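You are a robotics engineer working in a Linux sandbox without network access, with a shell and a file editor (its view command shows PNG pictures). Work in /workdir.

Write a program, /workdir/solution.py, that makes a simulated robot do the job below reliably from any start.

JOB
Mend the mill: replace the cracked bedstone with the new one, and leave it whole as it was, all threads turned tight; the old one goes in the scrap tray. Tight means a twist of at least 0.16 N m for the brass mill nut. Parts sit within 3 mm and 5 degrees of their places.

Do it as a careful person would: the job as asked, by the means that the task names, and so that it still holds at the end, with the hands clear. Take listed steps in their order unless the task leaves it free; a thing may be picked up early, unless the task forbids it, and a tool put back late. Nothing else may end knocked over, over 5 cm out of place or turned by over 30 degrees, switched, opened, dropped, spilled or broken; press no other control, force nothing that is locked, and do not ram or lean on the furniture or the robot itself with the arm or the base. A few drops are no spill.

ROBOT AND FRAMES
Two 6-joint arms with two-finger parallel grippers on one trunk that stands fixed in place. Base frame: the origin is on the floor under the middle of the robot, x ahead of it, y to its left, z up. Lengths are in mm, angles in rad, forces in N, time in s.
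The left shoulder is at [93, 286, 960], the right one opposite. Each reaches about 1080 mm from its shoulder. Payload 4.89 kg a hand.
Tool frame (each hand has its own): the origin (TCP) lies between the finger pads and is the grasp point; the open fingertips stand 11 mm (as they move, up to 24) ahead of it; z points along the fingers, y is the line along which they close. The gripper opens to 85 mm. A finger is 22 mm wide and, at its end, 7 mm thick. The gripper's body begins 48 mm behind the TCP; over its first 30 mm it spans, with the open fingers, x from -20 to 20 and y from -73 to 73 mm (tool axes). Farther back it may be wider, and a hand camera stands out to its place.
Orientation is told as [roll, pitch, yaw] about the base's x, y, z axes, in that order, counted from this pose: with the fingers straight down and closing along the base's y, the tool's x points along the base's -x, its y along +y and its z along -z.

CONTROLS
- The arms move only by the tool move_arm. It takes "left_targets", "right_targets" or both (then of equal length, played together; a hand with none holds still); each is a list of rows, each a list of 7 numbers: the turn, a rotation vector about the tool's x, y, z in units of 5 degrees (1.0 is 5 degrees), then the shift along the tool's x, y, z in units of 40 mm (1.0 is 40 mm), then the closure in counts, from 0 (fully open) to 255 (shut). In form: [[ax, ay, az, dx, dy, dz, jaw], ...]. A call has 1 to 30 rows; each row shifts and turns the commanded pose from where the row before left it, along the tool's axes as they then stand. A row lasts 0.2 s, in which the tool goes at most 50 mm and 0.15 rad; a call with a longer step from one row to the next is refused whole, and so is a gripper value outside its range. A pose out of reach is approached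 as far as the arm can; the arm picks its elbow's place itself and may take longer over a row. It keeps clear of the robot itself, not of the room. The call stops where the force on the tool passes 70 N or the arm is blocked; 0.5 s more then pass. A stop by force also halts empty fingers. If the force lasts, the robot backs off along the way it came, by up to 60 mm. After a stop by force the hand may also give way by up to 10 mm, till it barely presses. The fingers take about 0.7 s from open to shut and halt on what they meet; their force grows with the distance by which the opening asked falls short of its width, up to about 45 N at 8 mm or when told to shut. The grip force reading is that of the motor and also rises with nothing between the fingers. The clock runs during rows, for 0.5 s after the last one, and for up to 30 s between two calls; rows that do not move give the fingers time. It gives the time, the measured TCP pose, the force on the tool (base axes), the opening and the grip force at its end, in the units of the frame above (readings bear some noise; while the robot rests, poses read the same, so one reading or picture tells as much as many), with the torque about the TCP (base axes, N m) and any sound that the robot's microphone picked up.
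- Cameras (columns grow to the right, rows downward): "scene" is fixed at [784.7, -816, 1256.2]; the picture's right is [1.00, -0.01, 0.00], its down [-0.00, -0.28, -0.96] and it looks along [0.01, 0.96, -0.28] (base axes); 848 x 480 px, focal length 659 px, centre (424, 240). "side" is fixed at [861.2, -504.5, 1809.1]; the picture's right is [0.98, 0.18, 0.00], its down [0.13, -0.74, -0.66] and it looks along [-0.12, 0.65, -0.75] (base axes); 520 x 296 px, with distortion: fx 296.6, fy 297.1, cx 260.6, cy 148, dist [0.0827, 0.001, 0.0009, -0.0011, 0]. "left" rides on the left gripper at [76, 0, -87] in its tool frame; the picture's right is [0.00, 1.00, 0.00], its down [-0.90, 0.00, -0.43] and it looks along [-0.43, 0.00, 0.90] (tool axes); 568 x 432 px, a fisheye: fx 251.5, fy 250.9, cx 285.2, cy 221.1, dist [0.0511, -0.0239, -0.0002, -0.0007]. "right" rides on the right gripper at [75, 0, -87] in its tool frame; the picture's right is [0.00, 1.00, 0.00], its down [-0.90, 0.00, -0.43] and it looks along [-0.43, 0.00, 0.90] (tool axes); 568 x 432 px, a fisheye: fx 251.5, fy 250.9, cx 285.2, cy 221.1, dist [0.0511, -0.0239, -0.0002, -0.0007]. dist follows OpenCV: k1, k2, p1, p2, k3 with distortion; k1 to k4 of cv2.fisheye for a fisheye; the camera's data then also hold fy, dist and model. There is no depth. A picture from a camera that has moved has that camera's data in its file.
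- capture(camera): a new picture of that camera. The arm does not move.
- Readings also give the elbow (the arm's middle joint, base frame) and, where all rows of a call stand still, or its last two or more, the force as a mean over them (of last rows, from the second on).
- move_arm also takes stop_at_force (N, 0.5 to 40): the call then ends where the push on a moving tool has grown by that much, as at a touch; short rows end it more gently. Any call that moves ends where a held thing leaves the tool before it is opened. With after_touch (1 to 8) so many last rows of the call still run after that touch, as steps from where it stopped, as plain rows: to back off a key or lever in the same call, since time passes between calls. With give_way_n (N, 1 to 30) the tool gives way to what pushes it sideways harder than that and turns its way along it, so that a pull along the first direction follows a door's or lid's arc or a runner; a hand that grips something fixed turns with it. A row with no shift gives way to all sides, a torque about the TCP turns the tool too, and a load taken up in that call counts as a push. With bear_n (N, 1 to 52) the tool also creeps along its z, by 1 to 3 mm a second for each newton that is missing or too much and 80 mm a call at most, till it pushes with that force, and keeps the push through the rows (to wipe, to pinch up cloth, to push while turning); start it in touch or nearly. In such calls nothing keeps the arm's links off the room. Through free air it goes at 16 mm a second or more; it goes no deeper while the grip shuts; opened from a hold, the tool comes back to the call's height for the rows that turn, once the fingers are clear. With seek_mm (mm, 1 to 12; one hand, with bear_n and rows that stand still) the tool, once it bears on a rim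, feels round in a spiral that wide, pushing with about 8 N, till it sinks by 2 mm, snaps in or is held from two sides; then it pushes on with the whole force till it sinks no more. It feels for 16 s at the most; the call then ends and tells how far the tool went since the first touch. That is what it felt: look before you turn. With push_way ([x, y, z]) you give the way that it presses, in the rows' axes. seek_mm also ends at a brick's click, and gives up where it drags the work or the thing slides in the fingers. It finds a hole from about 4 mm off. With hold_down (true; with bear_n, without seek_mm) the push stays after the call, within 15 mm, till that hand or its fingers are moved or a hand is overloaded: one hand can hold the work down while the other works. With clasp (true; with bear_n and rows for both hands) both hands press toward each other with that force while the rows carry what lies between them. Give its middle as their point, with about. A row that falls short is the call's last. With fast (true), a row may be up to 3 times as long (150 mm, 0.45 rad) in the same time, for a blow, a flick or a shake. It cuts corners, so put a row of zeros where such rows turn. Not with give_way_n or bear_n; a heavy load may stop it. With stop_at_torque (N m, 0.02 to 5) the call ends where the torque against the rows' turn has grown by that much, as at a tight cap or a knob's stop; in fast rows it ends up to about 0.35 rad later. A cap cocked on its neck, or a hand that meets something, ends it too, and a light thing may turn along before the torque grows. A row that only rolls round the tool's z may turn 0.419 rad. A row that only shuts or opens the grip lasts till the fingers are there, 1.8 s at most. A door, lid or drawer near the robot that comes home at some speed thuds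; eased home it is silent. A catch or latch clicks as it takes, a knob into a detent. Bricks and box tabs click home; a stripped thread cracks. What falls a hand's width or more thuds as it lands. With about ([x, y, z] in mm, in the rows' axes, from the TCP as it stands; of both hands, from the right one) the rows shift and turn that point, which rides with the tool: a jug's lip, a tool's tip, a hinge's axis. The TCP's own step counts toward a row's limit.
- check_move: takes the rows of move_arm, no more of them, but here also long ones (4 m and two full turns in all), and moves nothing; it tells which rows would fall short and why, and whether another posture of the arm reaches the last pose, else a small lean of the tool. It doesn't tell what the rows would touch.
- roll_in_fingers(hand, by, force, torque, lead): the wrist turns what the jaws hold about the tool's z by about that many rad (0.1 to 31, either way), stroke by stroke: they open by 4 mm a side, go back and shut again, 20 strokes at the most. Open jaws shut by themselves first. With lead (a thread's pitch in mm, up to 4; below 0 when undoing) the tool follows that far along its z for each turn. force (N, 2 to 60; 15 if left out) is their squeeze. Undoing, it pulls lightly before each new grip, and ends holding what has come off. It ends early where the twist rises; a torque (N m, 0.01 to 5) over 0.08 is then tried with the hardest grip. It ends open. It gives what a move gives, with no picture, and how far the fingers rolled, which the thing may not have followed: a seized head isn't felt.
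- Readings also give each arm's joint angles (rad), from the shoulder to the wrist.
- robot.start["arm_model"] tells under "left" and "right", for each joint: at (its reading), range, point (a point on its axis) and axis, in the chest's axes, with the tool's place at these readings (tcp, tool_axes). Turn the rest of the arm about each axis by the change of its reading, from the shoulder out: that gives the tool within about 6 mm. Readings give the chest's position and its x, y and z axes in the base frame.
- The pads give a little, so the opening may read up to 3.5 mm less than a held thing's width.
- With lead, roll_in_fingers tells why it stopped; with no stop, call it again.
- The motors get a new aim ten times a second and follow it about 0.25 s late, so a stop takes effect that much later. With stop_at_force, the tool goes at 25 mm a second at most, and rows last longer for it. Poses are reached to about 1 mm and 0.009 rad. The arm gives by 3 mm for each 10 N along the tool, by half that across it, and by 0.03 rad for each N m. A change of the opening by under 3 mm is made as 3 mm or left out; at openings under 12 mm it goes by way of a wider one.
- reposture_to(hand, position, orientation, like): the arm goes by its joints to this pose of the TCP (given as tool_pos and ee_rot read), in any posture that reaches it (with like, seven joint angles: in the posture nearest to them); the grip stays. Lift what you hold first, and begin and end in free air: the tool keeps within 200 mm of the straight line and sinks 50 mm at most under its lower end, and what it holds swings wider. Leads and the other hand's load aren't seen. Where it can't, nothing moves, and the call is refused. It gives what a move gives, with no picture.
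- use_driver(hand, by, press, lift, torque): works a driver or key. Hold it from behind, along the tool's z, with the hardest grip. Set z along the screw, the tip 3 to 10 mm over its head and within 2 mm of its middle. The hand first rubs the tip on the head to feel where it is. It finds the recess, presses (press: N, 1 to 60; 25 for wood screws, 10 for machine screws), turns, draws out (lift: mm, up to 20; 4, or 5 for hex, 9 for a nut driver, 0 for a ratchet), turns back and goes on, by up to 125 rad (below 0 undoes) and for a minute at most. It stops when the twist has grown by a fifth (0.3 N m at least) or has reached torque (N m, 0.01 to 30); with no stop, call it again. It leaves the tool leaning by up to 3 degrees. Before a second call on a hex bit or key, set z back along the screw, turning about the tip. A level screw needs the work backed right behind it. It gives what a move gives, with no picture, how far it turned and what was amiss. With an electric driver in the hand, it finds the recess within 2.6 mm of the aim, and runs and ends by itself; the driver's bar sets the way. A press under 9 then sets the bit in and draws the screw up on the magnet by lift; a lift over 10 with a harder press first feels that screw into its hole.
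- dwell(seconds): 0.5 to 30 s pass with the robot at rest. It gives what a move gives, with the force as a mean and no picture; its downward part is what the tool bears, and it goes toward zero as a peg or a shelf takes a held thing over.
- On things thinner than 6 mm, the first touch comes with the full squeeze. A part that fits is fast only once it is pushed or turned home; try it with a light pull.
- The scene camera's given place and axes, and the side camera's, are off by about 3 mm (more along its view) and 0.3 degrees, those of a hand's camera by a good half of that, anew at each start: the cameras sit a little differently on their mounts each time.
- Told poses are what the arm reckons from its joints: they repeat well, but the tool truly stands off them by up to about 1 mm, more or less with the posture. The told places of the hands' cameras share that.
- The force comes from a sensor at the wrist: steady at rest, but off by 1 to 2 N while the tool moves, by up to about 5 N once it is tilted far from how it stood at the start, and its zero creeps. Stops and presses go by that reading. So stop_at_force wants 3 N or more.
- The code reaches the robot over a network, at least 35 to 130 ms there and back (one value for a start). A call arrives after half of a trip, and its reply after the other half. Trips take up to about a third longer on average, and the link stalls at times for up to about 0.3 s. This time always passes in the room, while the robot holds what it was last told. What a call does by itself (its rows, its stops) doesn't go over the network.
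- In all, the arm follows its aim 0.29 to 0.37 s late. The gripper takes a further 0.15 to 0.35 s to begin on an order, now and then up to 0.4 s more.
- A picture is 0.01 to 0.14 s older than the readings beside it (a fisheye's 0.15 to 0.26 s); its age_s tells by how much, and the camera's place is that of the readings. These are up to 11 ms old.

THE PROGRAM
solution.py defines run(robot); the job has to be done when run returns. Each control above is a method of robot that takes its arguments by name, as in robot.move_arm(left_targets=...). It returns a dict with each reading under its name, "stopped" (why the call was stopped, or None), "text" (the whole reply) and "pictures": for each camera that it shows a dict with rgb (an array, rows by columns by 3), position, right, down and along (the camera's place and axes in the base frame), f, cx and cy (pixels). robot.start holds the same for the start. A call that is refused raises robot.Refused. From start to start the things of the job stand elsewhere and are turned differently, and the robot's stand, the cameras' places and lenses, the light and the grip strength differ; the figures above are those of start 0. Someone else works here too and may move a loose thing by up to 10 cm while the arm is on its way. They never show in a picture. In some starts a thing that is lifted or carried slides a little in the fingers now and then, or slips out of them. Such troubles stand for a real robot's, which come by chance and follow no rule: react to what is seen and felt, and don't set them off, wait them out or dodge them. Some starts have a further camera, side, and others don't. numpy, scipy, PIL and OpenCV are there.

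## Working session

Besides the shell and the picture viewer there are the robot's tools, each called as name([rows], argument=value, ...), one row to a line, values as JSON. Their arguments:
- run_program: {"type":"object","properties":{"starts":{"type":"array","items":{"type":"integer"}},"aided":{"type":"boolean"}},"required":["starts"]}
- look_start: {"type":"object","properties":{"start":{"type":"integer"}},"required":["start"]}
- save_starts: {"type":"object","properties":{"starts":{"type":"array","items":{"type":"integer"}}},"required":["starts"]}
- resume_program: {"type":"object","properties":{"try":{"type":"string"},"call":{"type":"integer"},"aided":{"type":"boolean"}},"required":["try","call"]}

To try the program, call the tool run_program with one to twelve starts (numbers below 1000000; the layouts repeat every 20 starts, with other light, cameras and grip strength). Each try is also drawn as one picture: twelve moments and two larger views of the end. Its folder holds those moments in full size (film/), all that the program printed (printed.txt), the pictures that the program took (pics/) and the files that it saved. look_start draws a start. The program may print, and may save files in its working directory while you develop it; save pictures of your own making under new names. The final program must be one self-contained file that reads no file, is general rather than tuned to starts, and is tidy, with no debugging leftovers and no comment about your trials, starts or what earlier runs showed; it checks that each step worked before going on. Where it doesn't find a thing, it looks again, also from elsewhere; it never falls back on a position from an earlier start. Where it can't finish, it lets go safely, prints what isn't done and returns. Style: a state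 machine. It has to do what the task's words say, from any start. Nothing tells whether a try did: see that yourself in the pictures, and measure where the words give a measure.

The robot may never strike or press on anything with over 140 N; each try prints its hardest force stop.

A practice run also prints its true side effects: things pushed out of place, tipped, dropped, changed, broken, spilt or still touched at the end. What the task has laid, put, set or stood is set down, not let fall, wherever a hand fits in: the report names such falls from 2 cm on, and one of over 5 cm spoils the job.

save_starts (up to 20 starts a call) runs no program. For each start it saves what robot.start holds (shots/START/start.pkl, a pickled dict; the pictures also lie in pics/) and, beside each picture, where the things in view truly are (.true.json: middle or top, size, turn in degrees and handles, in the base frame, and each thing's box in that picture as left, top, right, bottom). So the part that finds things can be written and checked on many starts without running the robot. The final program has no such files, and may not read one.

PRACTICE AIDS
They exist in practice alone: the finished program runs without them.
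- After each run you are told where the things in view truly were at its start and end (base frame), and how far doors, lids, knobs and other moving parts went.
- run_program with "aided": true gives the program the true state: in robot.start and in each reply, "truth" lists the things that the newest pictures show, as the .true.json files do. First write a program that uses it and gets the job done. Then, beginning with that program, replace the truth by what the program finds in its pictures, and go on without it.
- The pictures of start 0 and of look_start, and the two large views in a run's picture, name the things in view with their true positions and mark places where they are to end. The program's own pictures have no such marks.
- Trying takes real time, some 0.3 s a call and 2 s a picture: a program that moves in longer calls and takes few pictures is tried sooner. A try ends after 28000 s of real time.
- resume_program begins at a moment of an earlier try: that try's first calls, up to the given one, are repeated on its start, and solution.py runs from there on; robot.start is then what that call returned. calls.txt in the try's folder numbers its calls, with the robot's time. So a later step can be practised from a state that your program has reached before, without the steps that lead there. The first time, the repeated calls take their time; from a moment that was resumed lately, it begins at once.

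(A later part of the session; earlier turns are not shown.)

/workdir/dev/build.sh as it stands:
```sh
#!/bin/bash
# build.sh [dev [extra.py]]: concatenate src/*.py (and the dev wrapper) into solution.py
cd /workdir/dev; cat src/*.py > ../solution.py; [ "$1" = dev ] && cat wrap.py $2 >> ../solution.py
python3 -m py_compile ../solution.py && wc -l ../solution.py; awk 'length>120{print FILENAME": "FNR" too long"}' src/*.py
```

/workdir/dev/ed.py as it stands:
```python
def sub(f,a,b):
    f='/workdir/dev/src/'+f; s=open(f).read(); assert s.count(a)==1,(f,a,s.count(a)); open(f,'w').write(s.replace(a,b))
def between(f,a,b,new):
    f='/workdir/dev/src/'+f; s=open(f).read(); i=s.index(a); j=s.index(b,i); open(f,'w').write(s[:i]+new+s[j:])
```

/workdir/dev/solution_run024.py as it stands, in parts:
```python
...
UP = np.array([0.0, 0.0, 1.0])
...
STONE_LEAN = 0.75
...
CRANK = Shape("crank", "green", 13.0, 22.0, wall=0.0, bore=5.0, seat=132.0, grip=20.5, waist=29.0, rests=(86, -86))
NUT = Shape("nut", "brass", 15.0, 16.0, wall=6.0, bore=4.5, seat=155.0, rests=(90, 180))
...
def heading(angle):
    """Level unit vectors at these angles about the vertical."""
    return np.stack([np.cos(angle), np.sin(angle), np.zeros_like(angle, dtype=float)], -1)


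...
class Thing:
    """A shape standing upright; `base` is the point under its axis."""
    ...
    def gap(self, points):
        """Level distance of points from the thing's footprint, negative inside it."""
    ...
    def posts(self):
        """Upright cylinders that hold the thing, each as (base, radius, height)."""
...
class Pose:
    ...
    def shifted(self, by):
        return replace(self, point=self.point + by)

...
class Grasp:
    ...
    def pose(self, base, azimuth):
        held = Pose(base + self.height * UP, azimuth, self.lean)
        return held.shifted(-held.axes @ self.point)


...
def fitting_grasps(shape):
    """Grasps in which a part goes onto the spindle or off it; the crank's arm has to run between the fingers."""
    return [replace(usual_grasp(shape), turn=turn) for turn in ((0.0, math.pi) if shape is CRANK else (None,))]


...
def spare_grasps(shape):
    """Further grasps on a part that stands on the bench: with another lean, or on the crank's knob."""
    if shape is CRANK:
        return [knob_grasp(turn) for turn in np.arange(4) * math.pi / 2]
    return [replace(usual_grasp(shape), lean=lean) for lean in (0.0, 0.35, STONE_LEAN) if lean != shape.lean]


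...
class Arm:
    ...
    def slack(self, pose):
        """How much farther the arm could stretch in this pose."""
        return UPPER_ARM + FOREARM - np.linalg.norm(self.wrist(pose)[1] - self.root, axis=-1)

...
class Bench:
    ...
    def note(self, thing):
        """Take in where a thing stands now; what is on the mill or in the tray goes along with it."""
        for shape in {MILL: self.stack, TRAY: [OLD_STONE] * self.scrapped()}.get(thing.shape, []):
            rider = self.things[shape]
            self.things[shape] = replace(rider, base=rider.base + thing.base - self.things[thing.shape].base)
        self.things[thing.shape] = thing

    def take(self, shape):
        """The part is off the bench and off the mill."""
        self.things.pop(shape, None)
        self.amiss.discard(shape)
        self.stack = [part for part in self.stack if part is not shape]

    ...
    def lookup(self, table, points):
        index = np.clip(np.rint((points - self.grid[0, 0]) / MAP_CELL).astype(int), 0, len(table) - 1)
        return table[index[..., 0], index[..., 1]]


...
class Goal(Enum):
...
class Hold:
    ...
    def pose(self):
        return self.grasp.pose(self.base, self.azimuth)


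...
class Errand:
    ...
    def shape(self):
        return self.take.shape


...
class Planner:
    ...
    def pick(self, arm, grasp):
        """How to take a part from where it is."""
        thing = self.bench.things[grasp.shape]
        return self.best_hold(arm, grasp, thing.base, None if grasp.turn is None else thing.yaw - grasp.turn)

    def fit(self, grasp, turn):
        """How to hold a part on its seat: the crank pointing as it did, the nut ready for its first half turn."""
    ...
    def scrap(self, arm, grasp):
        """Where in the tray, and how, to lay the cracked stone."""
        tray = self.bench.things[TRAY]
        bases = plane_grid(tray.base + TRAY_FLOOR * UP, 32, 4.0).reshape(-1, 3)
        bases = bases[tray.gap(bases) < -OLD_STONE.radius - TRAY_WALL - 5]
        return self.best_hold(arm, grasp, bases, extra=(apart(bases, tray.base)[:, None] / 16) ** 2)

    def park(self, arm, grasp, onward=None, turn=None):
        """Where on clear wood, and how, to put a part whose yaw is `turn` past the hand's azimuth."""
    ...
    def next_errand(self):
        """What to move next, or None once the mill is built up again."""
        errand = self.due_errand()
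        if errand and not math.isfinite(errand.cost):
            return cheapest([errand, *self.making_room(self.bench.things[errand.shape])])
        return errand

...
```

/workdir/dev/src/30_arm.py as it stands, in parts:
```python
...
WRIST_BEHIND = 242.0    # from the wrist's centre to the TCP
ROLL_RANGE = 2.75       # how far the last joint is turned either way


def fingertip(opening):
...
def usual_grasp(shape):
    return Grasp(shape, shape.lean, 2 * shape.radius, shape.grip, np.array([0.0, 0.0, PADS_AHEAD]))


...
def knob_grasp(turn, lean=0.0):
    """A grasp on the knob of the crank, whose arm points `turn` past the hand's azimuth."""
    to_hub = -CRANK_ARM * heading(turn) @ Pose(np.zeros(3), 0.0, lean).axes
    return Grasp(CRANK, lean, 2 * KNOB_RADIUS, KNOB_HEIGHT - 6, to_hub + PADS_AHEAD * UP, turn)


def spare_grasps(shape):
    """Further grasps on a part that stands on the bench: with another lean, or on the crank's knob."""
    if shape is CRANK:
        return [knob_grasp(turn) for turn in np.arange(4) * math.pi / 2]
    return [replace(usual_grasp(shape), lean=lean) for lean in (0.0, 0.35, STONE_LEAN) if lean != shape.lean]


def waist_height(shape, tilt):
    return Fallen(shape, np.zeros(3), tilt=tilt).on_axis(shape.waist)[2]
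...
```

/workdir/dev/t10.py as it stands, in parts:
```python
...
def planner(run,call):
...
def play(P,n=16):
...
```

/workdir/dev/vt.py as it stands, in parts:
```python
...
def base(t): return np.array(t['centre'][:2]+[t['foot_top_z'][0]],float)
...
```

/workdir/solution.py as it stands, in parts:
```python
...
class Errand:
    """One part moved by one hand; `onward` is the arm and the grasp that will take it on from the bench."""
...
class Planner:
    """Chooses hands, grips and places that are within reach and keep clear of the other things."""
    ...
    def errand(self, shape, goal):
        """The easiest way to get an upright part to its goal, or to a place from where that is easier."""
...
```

run_program(starts=[224,225,226,227,229,230,231,233,235,236,238,246])

```text
start 224: the program ran to its end; ended at 720 s after 337 calls; force stops 0; side effects: none; picture: runs/024_start224/film.png
truly, at the start (base frame, mm): green mill middle [732.0, 234.0, 884.0], turned -120.0 degrees; bedstone middle [927.0, 211.0, 811.0], turned 15.0 degrees; red runner stone middle [732.0, 234.0, 873.0], turned -120.0 degrees; copper hopper middle [732.0, 234.0, 901.0], turned -120.0 degrees; steel collar middle [732.0, 234.0, 925.0], turned -120.0 degrees; green crank middle [716.0, 207.0, 953.0], turned -120.0 degrees; brass mill nut middle [732.0, 234.0, 963.0], turned -120.0 degrees; cracked bedstone middle [732.0, 234.0, 851.0], turned -120.0 degrees; scrap top [952.0, 24.0, 804.0], turned 139.0 degrees; beech paint case middle [438.0, 594.0, 817.0], turned -45.0 degrees
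truly, at the end (base frame, mm): green mill middle [732.0, 234.0, 884.0], turned -120.0 degrees; bedstone middle [731.0, 234.0, 851.0], turned 55.0 degrees; red runner stone middle [732.0, 233.0, 873.0], turned -120.0 degrees; copper hopper middle [732.0, 234.0, 901.0], turned -64.0 degrees; steel collar middle [732.0, 234.0, 925.0], turned -111.0 degrees; green crank middle [716.0, 207.0, 953.0], turned -121.0 degrees; brass mill nut middle [732.0, 234.0, 963.0], turned -165.0 degrees; cracked bedstone middle [960.0, 26.0, 815.0], turned -97.0 degrees; scrap top [952.0, 24.0, 804.0], turned 139.0 degrees; beech paint case middle [438.0, 594.0, 817.0], turned -45.0 degrees
truly, parts that move: card drawer slides from 0 (shut) to 340 (open) mm: 0 at the start, 0 to 0 on the way, 0 at the end; gilding drawer slides from 0 (shut) to 340 (open) mm: 0 at the start, 0 to 0 on the way, 0 at the end; water mister trigger turns from 0 (shut) to 20 (open) degrees: -0 at the start, -0 to -0 on the way, -0 at the end; cloth drawer slides from 0 (shut) to 340 (open) mm: 0 at the start, 0 to 0 on the way, 0 at the end; light box power button slides from 0 (shut) to 2 (open) mm: -0 at the start, -0 to -0 on the way, -0 at the end
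grip: the hopper isn't between the fingers
The mill is mended and the cracked bedstone lies in the scrap tray.

start 225: the program ran to its end; ended at 680 s after 315 calls; force stops 0; side effects: none; picture: runs/024_start225/film.png
truly, at the start (base frame, mm): green mill middle [745.0, 305.0, 884.0], turned -23.0 degrees; bedstone middle [858.0, 180.0, 811.0], turned -47.0 degrees; red runner stone middle [745.0, 305.0, 873.0], turned -23.0 degrees; copper hopper middle [745.0, 305.0, 901.0], turned -23.0 degrees; steel collar middle [745.0, 305.0, 925.0], turned -23.0 degrees; green crank middle [774.0, 292.0, 953.0], turned -23.0 degrees; brass mill nut middle [745.0, 305.0, 963.0], turned -23.0 degrees; cracked bedstone middle [745.0, 305.0, 851.0], turned -23.0 degrees; scrap top [950.0, 62.0, 804.0], turned -5.0 degrees; beech paint case middle [403.0, 629.0, 817.0], turned -45.0 degrees
truly, at the end (base frame, mm): green mill middle [745.0, 304.0, 884.0], turned -23.0 degrees; bedstone middle [745.0, 304.0, 851.0], turned -48.0 degrees; red runner stone middle [745.0, 305.0, 873.0], turned -22.0 degrees; copper hopper middle [745.0, 305.0, 901.0], turned -22.0 degrees; steel collar middle [745.0, 305.0, 925.0], turned -29.0 degrees; green crank middle [774.0, 292.0, 953.0], turned -24.0 degrees; brass mill nut middle [745.0, 304.0, 963.0], turned -67.0 degrees; cracked bedstone middle [950.0, 70.0, 815.0], turned -17.0 degrees; scrap top [950.0, 62.0, 804.0], turned -5.0 degrees; beech paint case middle [403.0, 629.0, 817.0], turned -45.0 degrees
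truly, parts that move: card drawer slides from 0 (shut) to 340 (open) mm: 0 at the start, 0 to 0 on the way, 0 at the end; gilding drawer slides from 0 (shut) to 340 (open) mm: 0 at the start, 0 to 0 on the way, 0 at the end; water mister trigger turns from 0 (shut) to 20 (open) degrees: -0 at the start, -0 to -0 on the way, -0 at the end; cloth drawer slides from 0 (shut) to 340 (open) mm: 0 at the start, 0 to 0 on the way, 0 at the end
The mill is mended and the cracked bedstone lies in the scrap tray.

start 226: the program ran to its end; ended at 712 s after 342 calls; force stops 0; side effects: none; picture: runs/024_start226/film.png
truly, at the start (base frame, mm): green mill middle [779.0, 186.0, 884.0], turned -75.0 degrees; bedstone middle [908.0, 36.0, 811.0], turned 109.0 degrees; red runner stone middle [779.0, 186.0, 873.0], turned -75.0 degrees; copper hopper middle [779.0, 186.0, 901.0], turned -75.0 degrees; steel collar middle [779.0, 186.0, 925.0], turned -75.0 degrees; green crank middle [787.0, 156.0, 953.0], turned -75.0 degrees; brass mill nut middle [779.0, 186.0, 963.0], turned -75.0 degrees; cracked bedstone middle [779.0, 186.0, 851.0], turned -75.0 degrees; scrap top [1015.0, -53.0, 804.0], turned 45.0 degrees; beech paint case middle [438.0, 523.0, 817.0], turned -45.0 degrees; gilded panel middle [700.0, 594.0, 809.0], turned -44.0 degrees; finished olive panel middle [799.0, 495.0, 809.0], turned -47.0 degrees; gessoed panel middle [601.0, 693.0, 809.0], turned -46.0 degrees
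truly, at the end (base frame, mm): green mill middle [779.0, 186.0, 884.0], turned -76.0 degrees; bedstone middle [779.0, 185.0, 851.0], turned 124.0 degrees; red runner stone middle [779.0, 186.0, 873.0], turned -76.0 degrees; copper hopper middle [779.0, 185.0, 901.0], turned -71.0 degrees; steel collar middle [779.0, 186.0, 925.0], turned -66.0 degrees; green crank middle [786.0, 156.0, 953.0], turned -77.0 degrees; brass mill nut middle [779.0, 186.0, 963.0], turned -141.0 degrees; cracked bedstone middle [1019.0, -56.0, 815.0], turned -106.0 degrees; scrap top [1015.0, -53.0, 804.0], turned 45.0 degrees; beech paint case middle [438.0, 523.0, 817.0], turned -45.0 degrees
truly, parts that move: card drawer slides from 0 (shut) to 340 (open) mm: 0 at the start, 0 to 0 on the way, 0 at the end; cloth drawer slides from 0 (shut) to 340 (open) mm: 0 at the start, 0 to 0 on the way, 0 at the end; gilding drawer slides from 0 (shut) to 340 (open) mm: 0 at the start, 0 to 0 on the way, 0 at the end; water mister trigger turns from 0 (shut) to 20 (open) degrees: -0 at the start, -0 to -0 on the way, -0 at the end
The mill is mended and the cracked bedstone lies in the scrap tray.

start 227: the program ran to its end; ended at 678 s after 322 calls; force stops 0; side effects: none; picture: runs/024_start227/film.png
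truly, at the start (base frame, mm): green mill middle [752.0, 278.0, 884.0], turned -6.0 degrees; bedstone middle [913.0, 128.0, 811.0], turned 58.0 degrees; red runner stone middle [752.0, 278.0, 873.0], turned -6.0 degrees; copper hopper middle [752.0, 278.0, 901.0], turned -6.0 degrees; steel collar middle [752.0, 278.0, 925.0], turned -6.0 degrees; green crank middle [784.0, 275.0, 953.0], turned -6.0 degrees; brass mill nut middle [752.0, 278.0, 963.0], turned -6.0 degrees; cracked bedstone middle [752.0, 278.0, 851.0], turned -6.0 degrees; scrap top [1015.0, 18.0, 804.0], turned 45.0 degrees
truly, at the end (base frame, mm): green mill middle [752.0, 278.0, 884.0], turned -6.0 degrees; bedstone middle [753.0, 278.0, 851.0], turned 20.0 degrees; red runner stone middle [753.0, 278.0, 873.0], turned -15.0 degrees; copper hopper middle [753.0, 278.0, 901.0], turned -16.0 degrees; steel collar middle [753.0, 278.0, 925.0], turned -7.0 degrees; green crank middle [784.0, 275.0, 953.0], turned -7.0 degrees; brass mill nut middle [752.0, 278.0, 963.0], turned -74.0 degrees; cracked bedstone middle [1014.0, 14.0, 815.0], turned -9.0 degrees; scrap top [1015.0, 18.0, 804.0], turned 45.0 degrees; beech paint case middle [438.0, 594.0, 817.0], turned -45.0 degrees
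truly, parts that move: card drawer slides from 0 (shut) to 340 (open) mm: 0 at the start, 0 to 0 on the way, 0 at the end; gilding drawer slides from 0 (shut) to 340 (open) mm: 0 at the start, 0 to 0 on the way, 0 at the end; water mister trigger turns from 0 (shut) to 20 (open) degrees: -0 at the start, -0 to -0 on the way, -0 at the end; cloth drawer slides from 0 (shut) to 340 (open) mm: 0 at the start, 0 to 0 on the way, 0 at the end
The mill is mended and the cracked bedstone lies in the scrap tray.

start 229: the program ran to its end; ended at 676 s after 320 calls; force stops 0; side effects: none; picture: runs/024_start229/film.png
truly, at the start (base frame, mm): green mill middle [777.0, 333.0, 884.0], turned -102.0 degrees; bedstone middle [888.0, 178.0, 811.0], turned -1.0 degrees; red runner stone middle [777.0, 333.0, 873.0], turned -102.0 degrees; copper hopper middle [777.0, 333.0, 901.0], turned -102.0 degrees; steel collar middle [777.0, 333.0, 925.0], turned -102.0 degrees; green crank middle [770.0, 302.0, 953.0], turned -102.0 degrees; brass mill nut middle [777.0, 333.0, 963.0], turned -102.0 degrees; cracked bedstone middle [777.0, 333.0, 851.0], turned -102.0 degrees; scrap top [1050.0, 53.0, 804.0], turned 45.0 degrees
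truly, at the end (base frame, mm): green mill middle [777.0, 333.0, 884.0], turned -102.0 degrees; bedstone middle [777.0, 334.0, 851.0], turned -3.0 degrees; red runner stone middle [776.0, 334.0, 873.0], turned -101.0 degrees; copper hopper middle [777.0, 333.0, 901.0], turned -101.0 degrees; steel collar middle [777.0, 333.0, 925.0], turned -103.0 degrees; green crank middle [770.0, 303.0, 953.0], turned -103.0 degrees; brass mill nut middle [777.0, 333.0, 963.0], turned -159.0 degrees; cracked bedstone middle [1049.0, 52.0, 815.0], turned -118.0 degrees; scrap top [1050.0, 53.0, 804.0], turned 45.0 degrees; beech paint case middle [474.0, 629.0, 817.0], turned -45.0 degrees
truly, parts that move: card drawer slides from 0 (shut) to 340 (open) mm: 0 at the start, 0 to 0 on the way, 0 at the end; gilding drawer slides from 0 (shut) to 340 (open) mm: 0 at the start, 0 to 0 on the way, 0 at the end; water mister trigger turns from 0 (shut) to 20 (open) degrees: -0 at the start, -0 to -0 on the way, -0 at the end; cloth drawer slides from 0 (shut) to 340 (open) mm: 0 at the start, 0 to 0 on the way, 0 at the end
The mill is mended and the cracked bedstone lies in the scrap tray.

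start 230: the program ran to its end; ended at 806 s after 372 calls; force stops 0; side effects: none; picture: runs/024_start230/film.png
truly, at the start (base frame, mm): green mill middle [735.0, 363.0, 884.0], turned -59.0 degrees; bedstone middle [761.0, 207.0, 811.0], turned 140.0 degrees; red runner stone middle [735.0, 363.0, 873.0], turned -59.0 degrees; copper hopper middle [735.0, 363.0, 901.0], turned -59.0 degrees; steel collar middle [735.0, 363.0, 925.0], turned -59.0 degrees; green crank middle [751.0, 336.0, 953.0], turned -59.0 degrees; brass mill nut middle [735.0, 363.0, 963.0], turned -59.0 degrees; cracked bedstone middle [735.0, 363.0, 851.0], turned -59.0 degrees; scrap top [947.0, 146.0, 804.0], turned 166.0 degrees
truly, at the end (base frame, mm): green mill middle [735.0, 363.0, 884.0], turned -59.0 degrees; bedstone middle [735.0, 362.0, 851.0], turned 96.0 degrees; red runner stone middle [735.0, 364.0, 873.0], turned -59.0 degrees; copper hopper middle [735.0, 364.0, 901.0], turned -66.0 degrees; steel collar middle [735.0, 364.0, 925.0], turned -62.0 degrees; green crank middle [751.0, 336.0, 953.0], turned -60.0 degrees; brass mill nut middle [735.0, 363.0, 963.0], turned -98.0 degrees; cracked bedstone middle [949.0, 152.0, 815.0], turned -34.0 degrees; scrap top [947.0, 146.0, 804.0], turned 166.0 degrees
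truly, parts that move: card drawer slides from 0 (shut) to 340 (open) mm: 0 at the start, 0 to 0 on the way, 0 at the end; gilding drawer slides from 0 (shut) to 340 (open) mm: 0 at the start, 0 to 0 on the way, 0 at the end; light box power button slides from 0 (shut) to 2 (open) mm: -0 at the start, -0 to -0 on the way, -0 at the end; water mister trigger turns from 0 (shut) to 20 (open) degrees: -0 at the start, -0 to -0 on the way, -0 at the end; cloth drawer slides from 0 (shut) to 340 (open) mm: 0 at the start, 0 to 0 on the way, 0 at the end
lay_down: the left hand was stopped: stopped in row 8 (left hand): the held thing left the tool; the commanded pose is now the measured one
The mill is mended and the cracked bedstone lies in the scrap tray.

start 231: the program ran to its end; ended at 714 s after 326 calls; force stops 0; side effects: none; picture: runs/024_start231/film.png
truly, at the start (base frame, mm): green mill middle [811.0, 133.0, 884.0], turned -18.0 degrees; bedstone middle [945.0, 0.0, 811.0], turned -57.0 degrees; red runner stone middle [811.0, 133.0, 873.0], turned -18.0 degrees; copper hopper middle [811.0, 133.0, 901.0], turned -18.0 degrees; steel collar middle [811.0, 133.0, 925.0], turned -18.0 degrees; green crank middle [842.0, 124.0, 953.0], turned -18.0 degrees; brass mill nut middle [811.0, 133.0, 963.0], turned -18.0 degrees; cracked bedstone middle [811.0, 133.0, 851.0], turned -18.0 degrees; scrap top [1050.0, -88.0, 804.0], turned 45.0 degrees; beech paint case middle [474.0, 488.0, 817.0], turned -45.0 degrees
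truly, at the end (base frame, mm): green mill middle [812.0, 133.0, 884.0], turned -18.0 degrees; bedstone middle [811.0, 133.0, 851.0], turned -45.0 degrees; red runner stone middle [812.0, 132.0, 873.0], turned -19.0 degrees; copper hopper middle [811.0, 132.0, 901.0], turned -19.0 degrees; steel collar middle [811.0, 133.0, 925.0], turned -1.0 degrees; green crank middle [842.0, 124.0, 953.0], turned -18.0 degrees; brass mill nut middle [812.0, 133.0, 963.0], turned -79.0 degrees; cracked bedstone middle [1047.0, -97.0, 815.0], turned -40.0 degrees; scrap top [1050.0, -88.0, 804.0], turned 45.0 degrees; beech paint case middle [474.0, 488.0, 817.0], turned -45.0 degrees
truly, parts that move: card drawer slides from 0 (shut) to 340 (open) mm: 0 at the start, 0 to 0 on the way, 0 at the end; gilding drawer slides from 0 (shut) to 340 (open) mm: 0 at the start, 0 to 0 on the way, 0 at the end; water mister trigger turns from 0 (shut) to 20 (open) degrees: -0 at the start, -0 to -0 on the way, -0 at the end; cloth drawer slides from 0 (shut) to 340 (open) mm: 0 at the start, 0 to 0 on the way, 0 at the end
The mill is mended and the cracked bedstone lies in the scrap tray.

start 233: the program ran to its end; ended at 728 s after 349 calls; force stops 0; side effects: none; picture: runs/024_start233/film.png
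truly, at the start (base frame, mm): green mill middle [687.0, 401.0, 884.0], turned -19.0 degrees; bedstone middle [781.0, 281.0, 811.0], turned -176.0 degrees; red runner stone middle [687.0, 401.0, 873.0], turned -19.0 degrees; copper hopper middle [687.0, 401.0, 901.0], turned -19.0 degrees; steel collar middle [687.0, 401.0, 925.0], turned -19.0 degrees; green crank middle [717.0, 391.0, 953.0], turned -19.0 degrees; brass mill nut middle [687.0, 401.0, 963.0], turned -19.0 degrees; cracked bedstone middle [687.0, 401.0, 851.0], turned -19.0 degrees; scrap top [979.0, 124.0, 804.0], turned 45.0 degrees; beech paint case middle [403.0, 700.0, 817.0], turned -45.0 degrees
truly, at the end (base frame, mm): green mill middle [687.0, 402.0, 884.0], turned -18.0 degrees; bedstone middle [686.0, 403.0, 851.0], turned 156.0 degrees; red runner stone middle [686.0, 403.0, 873.0], turned -18.0 degrees; copper hopper middle [686.0, 402.0, 901.0], turned 45.0 degrees; steel collar middle [687.0, 402.0, 925.0], turned -25.0 degrees; green crank middle [717.0, 393.0, 953.0], turned -19.0 degrees; brass mill nut middle [687.0, 402.0, 963.0], turned -63.0 degrees; cracked bedstone middle [987.0, 123.0, 815.0], turned -39.0 degrees; scrap top [979.0, 124.0, 804.0], turned 45.0 degrees
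truly, parts that move: card drawer slides from 0 (shut) to 340 (open) mm: 0 at the start, 0 to 0 on the way, 0 at the end; gilding drawer slides from 0 (shut) to 340 (open) mm: 0 at the start, 0 to 0 on the way, 0 at the end; water mister trigger turns from 0 (shut) to 20 (open) degrees: -0 at the start, -0 to -0 on the way, -0 at the end; cloth drawer slides from 0 (shut) to 340 (open) mm: 0 at the start, 0 to 0 on the way, 0 at the end
grip: the hopper isn't between the fingers
The mill is mended and the cracked bedstone lies in the scrap tray.

start 235: the program ran to its end; ended at 754 s after 353 calls; force stops 0; side effects: none; picture: runs/024_start235/film.png
truly, at the start (base frame, mm): green mill middle [717.0, 268.0, 884.0], turned -23.0 degrees; bedstone middle [764.0, 48.0, 811.0], turned -143.0 degrees; red runner stone middle [717.0, 268.0, 873.0], turned -23.0 degrees; copper hopper middle [717.0, 268.0, 901.0], turned -23.0 degrees; steel collar middle [717.0, 268.0, 925.0], turned -23.0 degrees; green crank middle [746.0, 256.0, 953.0], turned -23.0 degrees; brass mill nut middle [717.0, 268.0, 963.0], turned -23.0 degrees; cracked bedstone middle [717.0, 268.0, 851.0], turned -23.0 degrees; scrap top [911.0, 43.0, 804.0], turned -137.0 degrees; beech paint case middle [368.0, 594.0, 817.0], turned -45.0 degrees; gilded panel middle [629.0, 665.0, 809.0], turned -44.0 degrees; finished olive panel middle [728.0, 566.0, 809.0], turned -47.0 degrees; gessoed panel middle [530.0, 764.0, 809.0], turned -46.0 degrees
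truly, at the end (base frame, mm): green mill middle [717.0, 268.0, 884.0], turned -23.0 degrees; bedstone middle [718.0, 268.0, 851.0], turned -127.0 degrees; red runner stone middle [718.0, 269.0, 873.0], turned -20.0 degrees; copper hopper middle [717.0, 268.0, 901.0], turned 14.0 degrees; steel collar middle [718.0, 269.0, 925.0], turned -21.0 degrees; green crank middle [746.0, 256.0, 953.0], turned -24.0 degrees; brass mill nut middle [717.0, 268.0, 963.0], turned -70.0 degrees; cracked bedstone middle [914.0, 43.0, 815.0], turned -2.0 degrees; scrap top [911.0, 43.0, 804.0], turned -137.0 degrees; beech paint case middle [368.0, 594.0, 817.0], turned -45.0 degrees
truly, parts that move: card drawer slides from 0 (shut) to 340 (open) mm: 0 at the start, 0 to 0 on the way, 0 at the end; gilding drawer slides from 0 (shut) to 340 (open) mm: 0 at the start, 0 to 0 on the way, 0 at the end; water mister trigger turns from 0 (shut) to 20 (open) degrees: -0 at the start, -0 to -0 on the way, -0 at the end; cloth drawer slides from 0 (shut) to 340 (open) mm: 0 at the start, 0 to 0 on the way, 0 at the end; light box power button slides from 0 (shut) to 2 (open) mm: -0 at the start, -0 to -0 on the way, -0 at the end
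grip: the hopper isn't between the fingers
The mill is mended and the cracked bedstone lies in the scrap tray.

start 236: the program ran to its end; ended at 679 s after 319 calls; force stops 0; side effects: none; picture: runs/024_start236/film.png
truly, at the start (base frame, mm): green mill middle [761.0, 208.0, 884.0], turned -68.0 degrees; bedstone middle [866.0, 21.0, 811.0], turned -161.0 degrees; red runner stone middle [761.0, 208.0, 873.0], turned -68.0 degrees; copper hopper middle [761.0, 208.0, 901.0], turned -68.0 degrees; steel collar middle [761.0, 208.0, 925.0], turned -68.0 degrees; green crank middle [772.0, 179.0, 953.0], turned -68.0 degrees; brass mill nut middle [761.0, 208.0, 963.0], turned -68.0 degrees; cracked bedstone middle [761.0, 208.0, 851.0], turned -68.0 degrees; scrap top [1015.0, -53.0, 804.0], turned 45.0 degrees; beech paint case middle [438.0, 523.0, 817.0], turned -45.0 degrees
truly, at the end (base frame, mm): green mill middle [761.0, 208.0, 884.0], turned -68.0 degrees; bedstone middle [761.0, 208.0, 851.0], turned -167.0 degrees; red runner stone middle [762.0, 208.0, 873.0], turned -66.0 degrees; copper hopper middle [762.0, 208.0, 901.0], turned -75.0 degrees; steel collar middle [761.0, 209.0, 925.0], turned -105.0 degrees; green crank middle [773.0, 179.0, 953.0], turned -69.0 degrees; brass mill nut middle [761.0, 208.0, 963.0], turned -115.0 degrees; cracked bedstone middle [1017.0, -56.0, 815.0], turned -103.0 degrees; scrap top [1015.0, -53.0, 804.0], turned 45.0 degrees; beech paint case middle [438.0, 523.0, 817.0], turned -45.0 degrees
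truly, parts that move: card drawer slides from 0 (shut) to 340 (open) mm: 0 at the start, 0 to 0 on the way, 0 at the end; gilding drawer slides from 0 (shut) to 340 (open) mm: 0 at the start, 0 to 0 on the way, 0 at the end; water mister trigger turns from 0 (shut) to 20 (open) degrees: -0 at the start, -0 to -0 on the way, -0 at the end; cloth drawer slides from 0 (shut) to 340 (open) mm: 0 at the start, 0 to 0 on the way, 0 at the end
The mill is mended and the cracked bedstone lies in the scrap tray.

start 238: the program ran to its end; ended at 688 s after 323 calls; force stops 0; side effects: none; picture: runs/024_start238/film.png
truly, at the start (base frame, mm): green mill middle [556.0, -206.0, 884.0], turned -128.0 degrees; bedstone middle [536.0, -423.0, 811.0], turned -30.0 degrees; red runner stone middle [556.0, -206.0, 873.0], turned -128.0 degrees; copper hopper middle [556.0, -206.0, 901.0], turned -128.0 degrees; steel collar middle [556.0, -206.0, 925.0], turned -128.0 degrees; green crank middle [537.0, -231.0, 953.0], turned -128.0 degrees; brass mill nut middle [556.0, -206.0, 963.0], turned -128.0 degrees; cracked bedstone middle [556.0, -206.0, 851.0], turned -128.0 degrees; scrap top [580.0, -655.0, 804.0], turned 0.0 degrees; water mister trigger middle [775.0, -704.0, 980.0], turned to -0.0 degrees (shut 0.0, open 20.0); scrap tray middle [580.0, -655.0, 811.0], turned 0.0 degrees; sponge middle [770.0, -570.0, 816.0]; sanding block middle [770.0, -490.0, 815.0], turned 0.0 degrees; beech paint case middle [580.0, 160.0, 817.0], turned -90.0 degrees; water mister middle [775.0, -735.0, 912.0], turned -90.0 degrees
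truly, at the end (base frame, mm): green mill middle [556.0, -206.0, 884.0], turned -128.0 degrees; bedstone middle [556.0, -205.0, 851.0], turned -6.0 degrees; red runner stone middle [557.0, -206.0, 873.0], turned -126.0 degrees; copper hopper middle [556.0, -206.0, 901.0], turned -126.0 degrees; steel collar middle [556.0, -206.0, 925.0], turned -126.0 degrees; green crank middle [537.0, -231.0, 953.0], turned -128.0 degrees; brass mill nut middle [556.0, -206.0, 963.0], turned 179.0 degrees; cracked bedstone middle [579.0, -660.0, 815.0], turned 174.0 degrees; scrap top [580.0, -655.0, 804.0], turned 0.0 degrees
truly, parts that move: water mister trigger turns from 0 (shut) to 20 (open) degrees: -0 at the start, -0 to -0 on the way, -0 at the end; card drawer slides from 0 (shut) to 340 (open) mm: 0 at the start, 0 to 0 on the way, 0 at the end; gilding drawer slides from 0 (shut) to 340 (open) mm: 0 at the start, 0 to 0 on the way, 0 at the end; cloth drawer slides from 0 (shut) to 340 (open) mm: 0 at the start, 0 to 0 on the way, 0 at the end
The mill is mended and the cracked bedstone lies in the scrap tray.

start 246: the program ran to its end; ended at 599 s after 276 calls; force stops 0; side effects: none; picture: runs/024_start246/film.png
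truly, at the start (base frame, mm): green mill middle [779.0, 186.0, 884.0], turned -75.0 degrees; bedstone middle [908.0, 36.0, 811.0], turned 109.0 degrees; red runner stone middle [779.0, 186.0, 873.0], turned -75.0 degrees; copper hopper middle [779.0, 186.0, 901.0], turned -75.0 degrees; steel collar middle [779.0, 186.0, 925.0], turned -75.0 degrees; green crank middle [787.0, 156.0, 953.0], turned -75.0 degrees; brass mill nut middle [779.0, 186.0, 963.0], turned -75.0 degrees; cracked bedstone middle [779.0, 186.0, 851.0], turned -75.0 degrees; scrap top [1015.0, -53.0, 804.0], turned 45.0 degrees
truly, at the end (base frame, mm): green mill middle [779.0, 186.0, 884.0], turned -75.0 degrees; bedstone middle [779.0, 186.0, 851.0], turned 127.0 degrees; red runner stone middle [779.0, 187.0, 873.0], turned -81.0 degrees; copper hopper middle [778.0, 186.0, 901.0], turned -69.0 degrees; steel collar middle [778.0, 186.0, 925.0], turned -80.0 degrees; green crank middle [923.0, 55.0, 822.0], turned -9.0 degrees; brass mill nut middle [675.0, 263.0, 808.0], turned -179.0 degrees; cracked bedstone middle [1017.0, -56.0, 815.0], turned -105.0 degrees; scrap top [1015.0, -53.0, 804.0], turned 45.0 degrees; beech paint case middle [438.0, 523.0, 817.0], turned -45.0 degrees
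truly, parts that move: card drawer slides from 0 (shut) to 340 (open) mm: 0 at the start, 0 to 0 on the way, 0 at the end; cloth drawer slides from 0 (shut) to 340 (open) mm: 0 at the start, 0 to 0 on the way, 0 at the end; gilding drawer slides from 0 (shut) to 340 (open) mm: 0 at the start, 0 to 0 on the way, 0 at the end; water mister trigger turns from 0 (shut) to 20 (open) degrees: -0 at the start, -0 to -0 on the way, -0 at the end
approach: there is no room to hold the crank
There is no way to move the crank where it has to go.
Not done: the crank isn't on the mill; the nut isn't on the mill.
```

View /workdir/runs/024_start246/film.png

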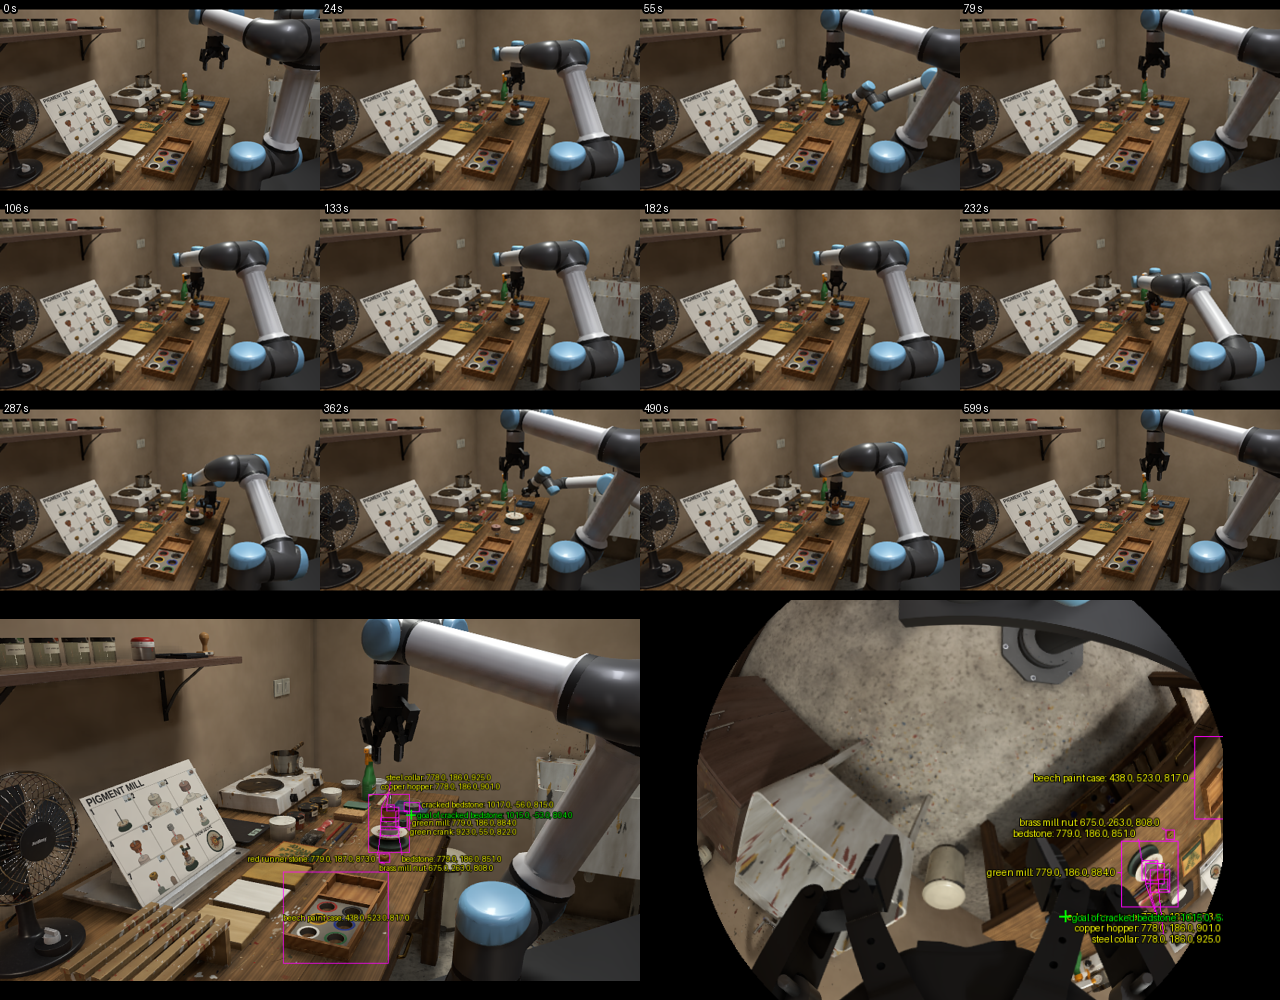

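```bash
cd /workdir/dev && cat > u24.py <<'E'
from t10 import *
P=planner('017_start166',10**6); B=P.bench
B.stack=B.stack[:4]; B.things[NUT]=Thing(NUT,np.array([675,263,B.level]))
yaw=math.radians(-9); B.things[CRANK]=Thing(CRANK,np.array([923,55,B.level])-30.5*heading(yaw),yaw)
for arm in P.arms:
    for g in fitting_grasps(CRANK)+spare_grasps(CRANK):
        h=P.pick(arm,g); print(arm.name,round(g.turn,2),g.lean,g.width,round(h.strain,1),round(float(arm.slack(h.pose))),round(float(arm.slack(h.pose.shifted(70*UP)))))
play(P,5)
E
python3 u24.py
```

```text
left 0.0 0.0 26.0 inf 12 -1
left 3.14 0.0 26.0 inf 12 -1
left 0.0 0.0 20.0 inf -51 -64
left 1.57 0.0 20.0 inf -51 -64
left 3.14 0.0 20.0 inf -51 -64
left 4.71 0.0 20.0 inf -51 -64
right 0.0 0.0 26.0 inf -42 -54
right 3.14 0.0 26.0 inf -42 -54
right 0.0 0.0 20.0 inf -93 -106
right 1.57 0.0 20.0 inf -93 -106
right 3.14 0.0 20.0 inf -93 -106
right 4.71 0.0 20.0 inf -93 -106
left crank MILL lean 0.00>0.00 turn 0.0 cost inf 0.0s 
```

```bash
cd /workdir/dev && cat > u25.py <<'E'
# planner coverage for parts that are moved by 50-100 mm just before they are picked
from t10 import *
import copy,collections,multiprocessing as mp
def step(P,e):
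    B=P.bench; th=B.things[e.shape]; turn=th.yaw-P.pick(e.arm,e.take).azimuth; B.take(e.shape)
    h={Goal.MILL:lambda:P.fit(e.put,turn),Goal.TRAY:lambda:P.scrap(e.arm,e.put),Goal.BENCH:lambda:P.park(e.arm,e.put,e.onward,turn)}[e.goal]()
    B.note(Thing(e.shape,h.base,h.azimuth+turn))
    if e.goal is Goal.MILL: B.stack.append(e.shape)
    return math.isfinite(h.strain)
def one(run):
    rng=np.random.default_rng(1); P=planner(run,0); B=P.bench; out=[]
    for _ in range(16):
        e=P.next_errand()
        if not e: break
        if e.shape not in B.stack:
            keep=dict(B.things),list(B.stack); n=0
            for _ in range(400):
                B.things,B.stack=dict(keep[0]),list(keep[1]); th=B.things[e.shape]
                t=Thing(e.shape,th.base+rng.uniform(50,100)*heading(rng.uniform(0,7)),th.yaw+rng.uniform(-1.1,1.1))
                if any(B.lookup(B.clear_radius,b)<r+3 or min(float(o.gap(b)) for s,o in B.things.items() if s is not e.shape)<r+10 for b,r,_ in t.posts()): continue
                B.note(t); ok=False; t0=time.time(); k=0
                for k in range(4):
                    f=P.next_errand()
                    if not math.isfinite(f.cost) or not step(P,f): break
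                    if e.shape in B.stack or (e.goal is Goal.BENCH and f.shape is not e.shape): ok=True; break
                out.append((e.shape.name,ok,k,time.time()-t0,run,t.base.round(),round(math.degrees(t.yaw)))); n+=1
                if n==int(sys.argv[1]): break
            B.things,B.stack=keep
        step(P,e)
    return out
if __name__=='__main__':
    runs=['010_start%d'%i for i in range(77,89)]+['011_start%d'%i for i in range(89,97)]
    with mp.Pool() as p: R=sum(p.map(one,runs),[])
    for s in sorted({r[0] for r in R}):
        r=[x for x in R if x[0]==s]; print(s,len(r),'fail',sum(not x[1] for x in r),'detour',sum(x[2]>0 for x in r),'max t %.1f'%max(x[3] for x in r))
    for x in [x for x in R if not x[1]][:25]: print(x)
E
nproc; time timeout 560 python3 u25.py 20
```

```text
2
collar 400 fail 24 detour 34 max t 1.0
crank 400 fail 26 detour 92 max t 3.5
hopper 400 fail 0 detour 14 max t 0.8
new bedstone 460 fail 0 detour 85 max t 2.4
nut 400 fail 6 detour 37 max t 1.0
runner stone 400 fail 0 detour 42 max t 1.2
('collar', False, 0, 0.009770870208740234, '010_start77', array([ 717., -331.,  799.]), -103)
('collar', False, 0, 0.009687662124633789, '010_start77', array([ 687., -365.,  799.]), -139)
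('collar', False, 0, 0.009824275970458984, '010_start77', array([ 690., -359.,  799.]), -99)
('collar', False, 0, 0.009777069091796875, '010_start77', array([ 716., -340.,  799.]), -58)
('collar', False, 0, 0.009855031967163086, '010_start77', array([ 706., -341.,  799.]), -124)
('collar', False, 0, 0.010140657424926758, '010_start77', array([ 682., -376.,  799.]), -89)
('nut', False, 0, 0.009406805038452148, '010_start77', array([ 710., -266.,  799.]), -48)
('collar', False, 0, 0.009894847869873047, '010_start78', array([ 639., -229.,  800.]), -122)
('collar', False, 0, 0.009846687316894531, '010_start78', array([ 636., -222.,  800.]), -126)
('crank', False, 0, 0.011137723922729492, '010_start80', array([904.,  66., 800.]), -13)
('crank', False, 0, 0.010935783386230469, '010_start80', array([895.,  63., 800.]), -41)
('crank', False, 0, 0.010802984237670898, '010_start80', array([907.,  64., 800.]), -22)
('collar', False, 0, 0.010748624801635742, '010_start81', array([832., 242., 800.]), -2)
('collar', False, 0, 0.009836435317993164, '010_start81', array([839., 233., 800.]), 46)
('collar', False, 0, 0.009604215621948242, '010_start81', array([838., 239., 800.]), 16)
('collar', False, 0, 0.009731292724609375, '010_start81', array([827., 230., 800.]), 25)
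('collar', False, 1, 0.1888880729675293, '010_start81', array([813., 179., 800.]), -61)
('crank', False, 0, 0.010671138763427734, '010_start82', array([936., 152., 800.]), -42)
('crank', False, 0, 0.010869979858398438, '010_start82', array([917., 142., 800.]), -6)
('crank', False, 0, 0.010896682739257812, '010_start82', array([936., 174., 800.]), -62)
('crank', False, 0, 0.010630607604980469, '010_start82', array([951., 161., 800.]), -59)
('nut', False, 0, 0.00924062728881836, '010_start82', array([734., 294., 800.]), -75)
('collar', False, 0, 0.009488582611083984, '010_start83', array([ 599., -389.,  800.]), -93)
('collar', False, 0, 0.009504556655883789, '010_start83', array([ 595., -388.,  800.]), -112)
('collar', False, 0, 0.009438753128051758, '010_start86', array([869., 191., 800.]), 12)
real	5m25.238s
user	9m57.061s
sys	0m1.339s
```

```bash
cd /workdir/dev && python3 - <<'E'
from ed import sub
sub('30_arm.py','''    """Further grasps on a part that stands on the bench: with another lean, or on the crank's knob."""
    if shape is CRANK:
        return [knob_grasp(turn) for turn in np.arange(4) * math.pi / 2]
    return [replace(usual_grasp(shape), lean=lean) for lean in (0.0, 0.35, STONE_LEAN) if lean != shape.lean]
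''','''    """Further grasps on a part that stands on the bench: with another lean, or on the crank's knob."""
    grasps = [replace(fitting_grasps(shape)[0], lean=lean) for lean in LEANS if lean != shape.lean]
    if shape is not CRANK:
        return grasps
    on_knob = [knob_grasp(turn, lean) for turn in np.arange(4) * math.pi / 2 for lean in LEANS]
    return [grasp for grasp in grasps if grasp.lean > 0] + on_knob
''')
sub('30_arm.py','''ROLL_RANGE = 2.75       # how far the last joint is turned either way
''','''ROLL_RANGE = 2.75       # how far the last joint is turned either way
LEANS = (0.0, 0.35, STONE_LEAN, -0.35)
''')
E
sed -i "s/        if e.shape not in B.stack:/        if e.shape not in B.stack and e.shape.name in sys.argv[2].split(','):/; s/np.random.default_rng(1); P/None; P/; s/keep=dict(B.things),list(B.stack); n=0/keep=dict(B.things),list(B.stack); n=0; rng=np.random.default_rng(1)/" u25.py; python3 u24.py | awk '$5!="inf"'; time timeout 560 python3 u25.py 15 collar,nut,crank
```

```text
left 0.0 0.35 26.0 5.4 95 85
left 0.0 0.75 26.0 2.4 159 157
left 0.0 0.35 20.0 1.8 33 23
right 0.0 0.35 26.0 2.4 24 15
right 0.0 0.75 26.0 2.5 72 71
right 0.0 0.75 20.0 1.8 27 24
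left crank BENCH lean 0.35>0.35 turn 0.0 cost 7.8 1.6s [856.   82.3 799.2] 0.4
left crank MILL lean 0.00>0.00 turn 0.0 cost 0.7 0.0s [779.8 186.  931.2] 0.7
left nut MILL lean 0.00>0.00 turn None cost 0.5 0.0s [779.8 186.  954.2] 0.5
done
collar 300 fail 0 detour 28 max t 1.3
crank 300 fail 0 detour 84 max t 7.3
nut 300 fail 1 detour 37 max t 1.5
('nut', False, 0, 0.010717153549194336, '011_start95', array([809., 253., 800.]), 13)
real	4m5.280s
user	7m42.552s
sys	0m0.900s
```

```bash
cd /workdir/dev && diff -r src_old8 src; cat > gr1.py <<'E'


# ======== throwaway harness: forces detours with the new spare grasps
_H = dict(n={})
_next0, _run0 = Planner.next_errand, run
def _next(self):
    e = _next0(self)
    if not e or e.goal is not Goal.MILL or e.shape in self.bench.stack: return e
    n = _H['n'].get(e.shape, 0)
    if n >= (4 if e.shape is CRANK else 1): return e
    _H['n'][e.shape] = n + 1
    gs = [g for g in spare_grasps(e.shape) if (g.lean != 0 if e.shape is CRANK else g.lean < 0)]
    onward = (self.main, e.put)
    for i in _H['rng'].permutation(len(gs)):
        g = gs[i]
        if self.pick(self.main, g).strain < 14 and self.park(self.main, g, onward).strain < 14:
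            return Errand(self.main, g, g, Goal.BENCH, 1.0, onward)
    return e
Planner.next_errand = _next
_plain0 = _plain
def _plain(job):
    d = _plain0(job); d['grasp'] = job.errand and (job.errand.take.lean, job.errand.take.turn, job.errand.take.width); return d
def run(robot):
    _H['rng'] = np.random.default_rng(int(robot.start['pictures']['scene']['rgb'].sum()))
    _run0(robot)
E
./build.sh dev gr1.py
```

```text
diff -r src_old8/30_arm.py src/30_arm.py
11a12
> LEANS = (0.0, 0.35, STONE_LEAN, -0.35)
111,113c112,116
<     if shape is CRANK:
<         return [knob_grasp(turn) for turn in np.arange(4) * math.pi / 2]
<     return [replace(usual_grasp(shape), lean=lean) for lean in (0.0, 0.35, STONE_LEAN) if lean != shape.lean]
---
>     grasps = [replace(fitting_grasps(shape)[0], lean=lean) for lean in LEANS if lean != shape.lean]
>     if shape is not CRANK:
>         return grasps
>     on_knob = [knob_grasp(turn, lean) for turn in np.arange(4) * math.pi / 2 for lean in LEANS]
>     return [grasp for grasp in grasps if grasp.lean > 0] + on_knob
1708 ../solution.py
```

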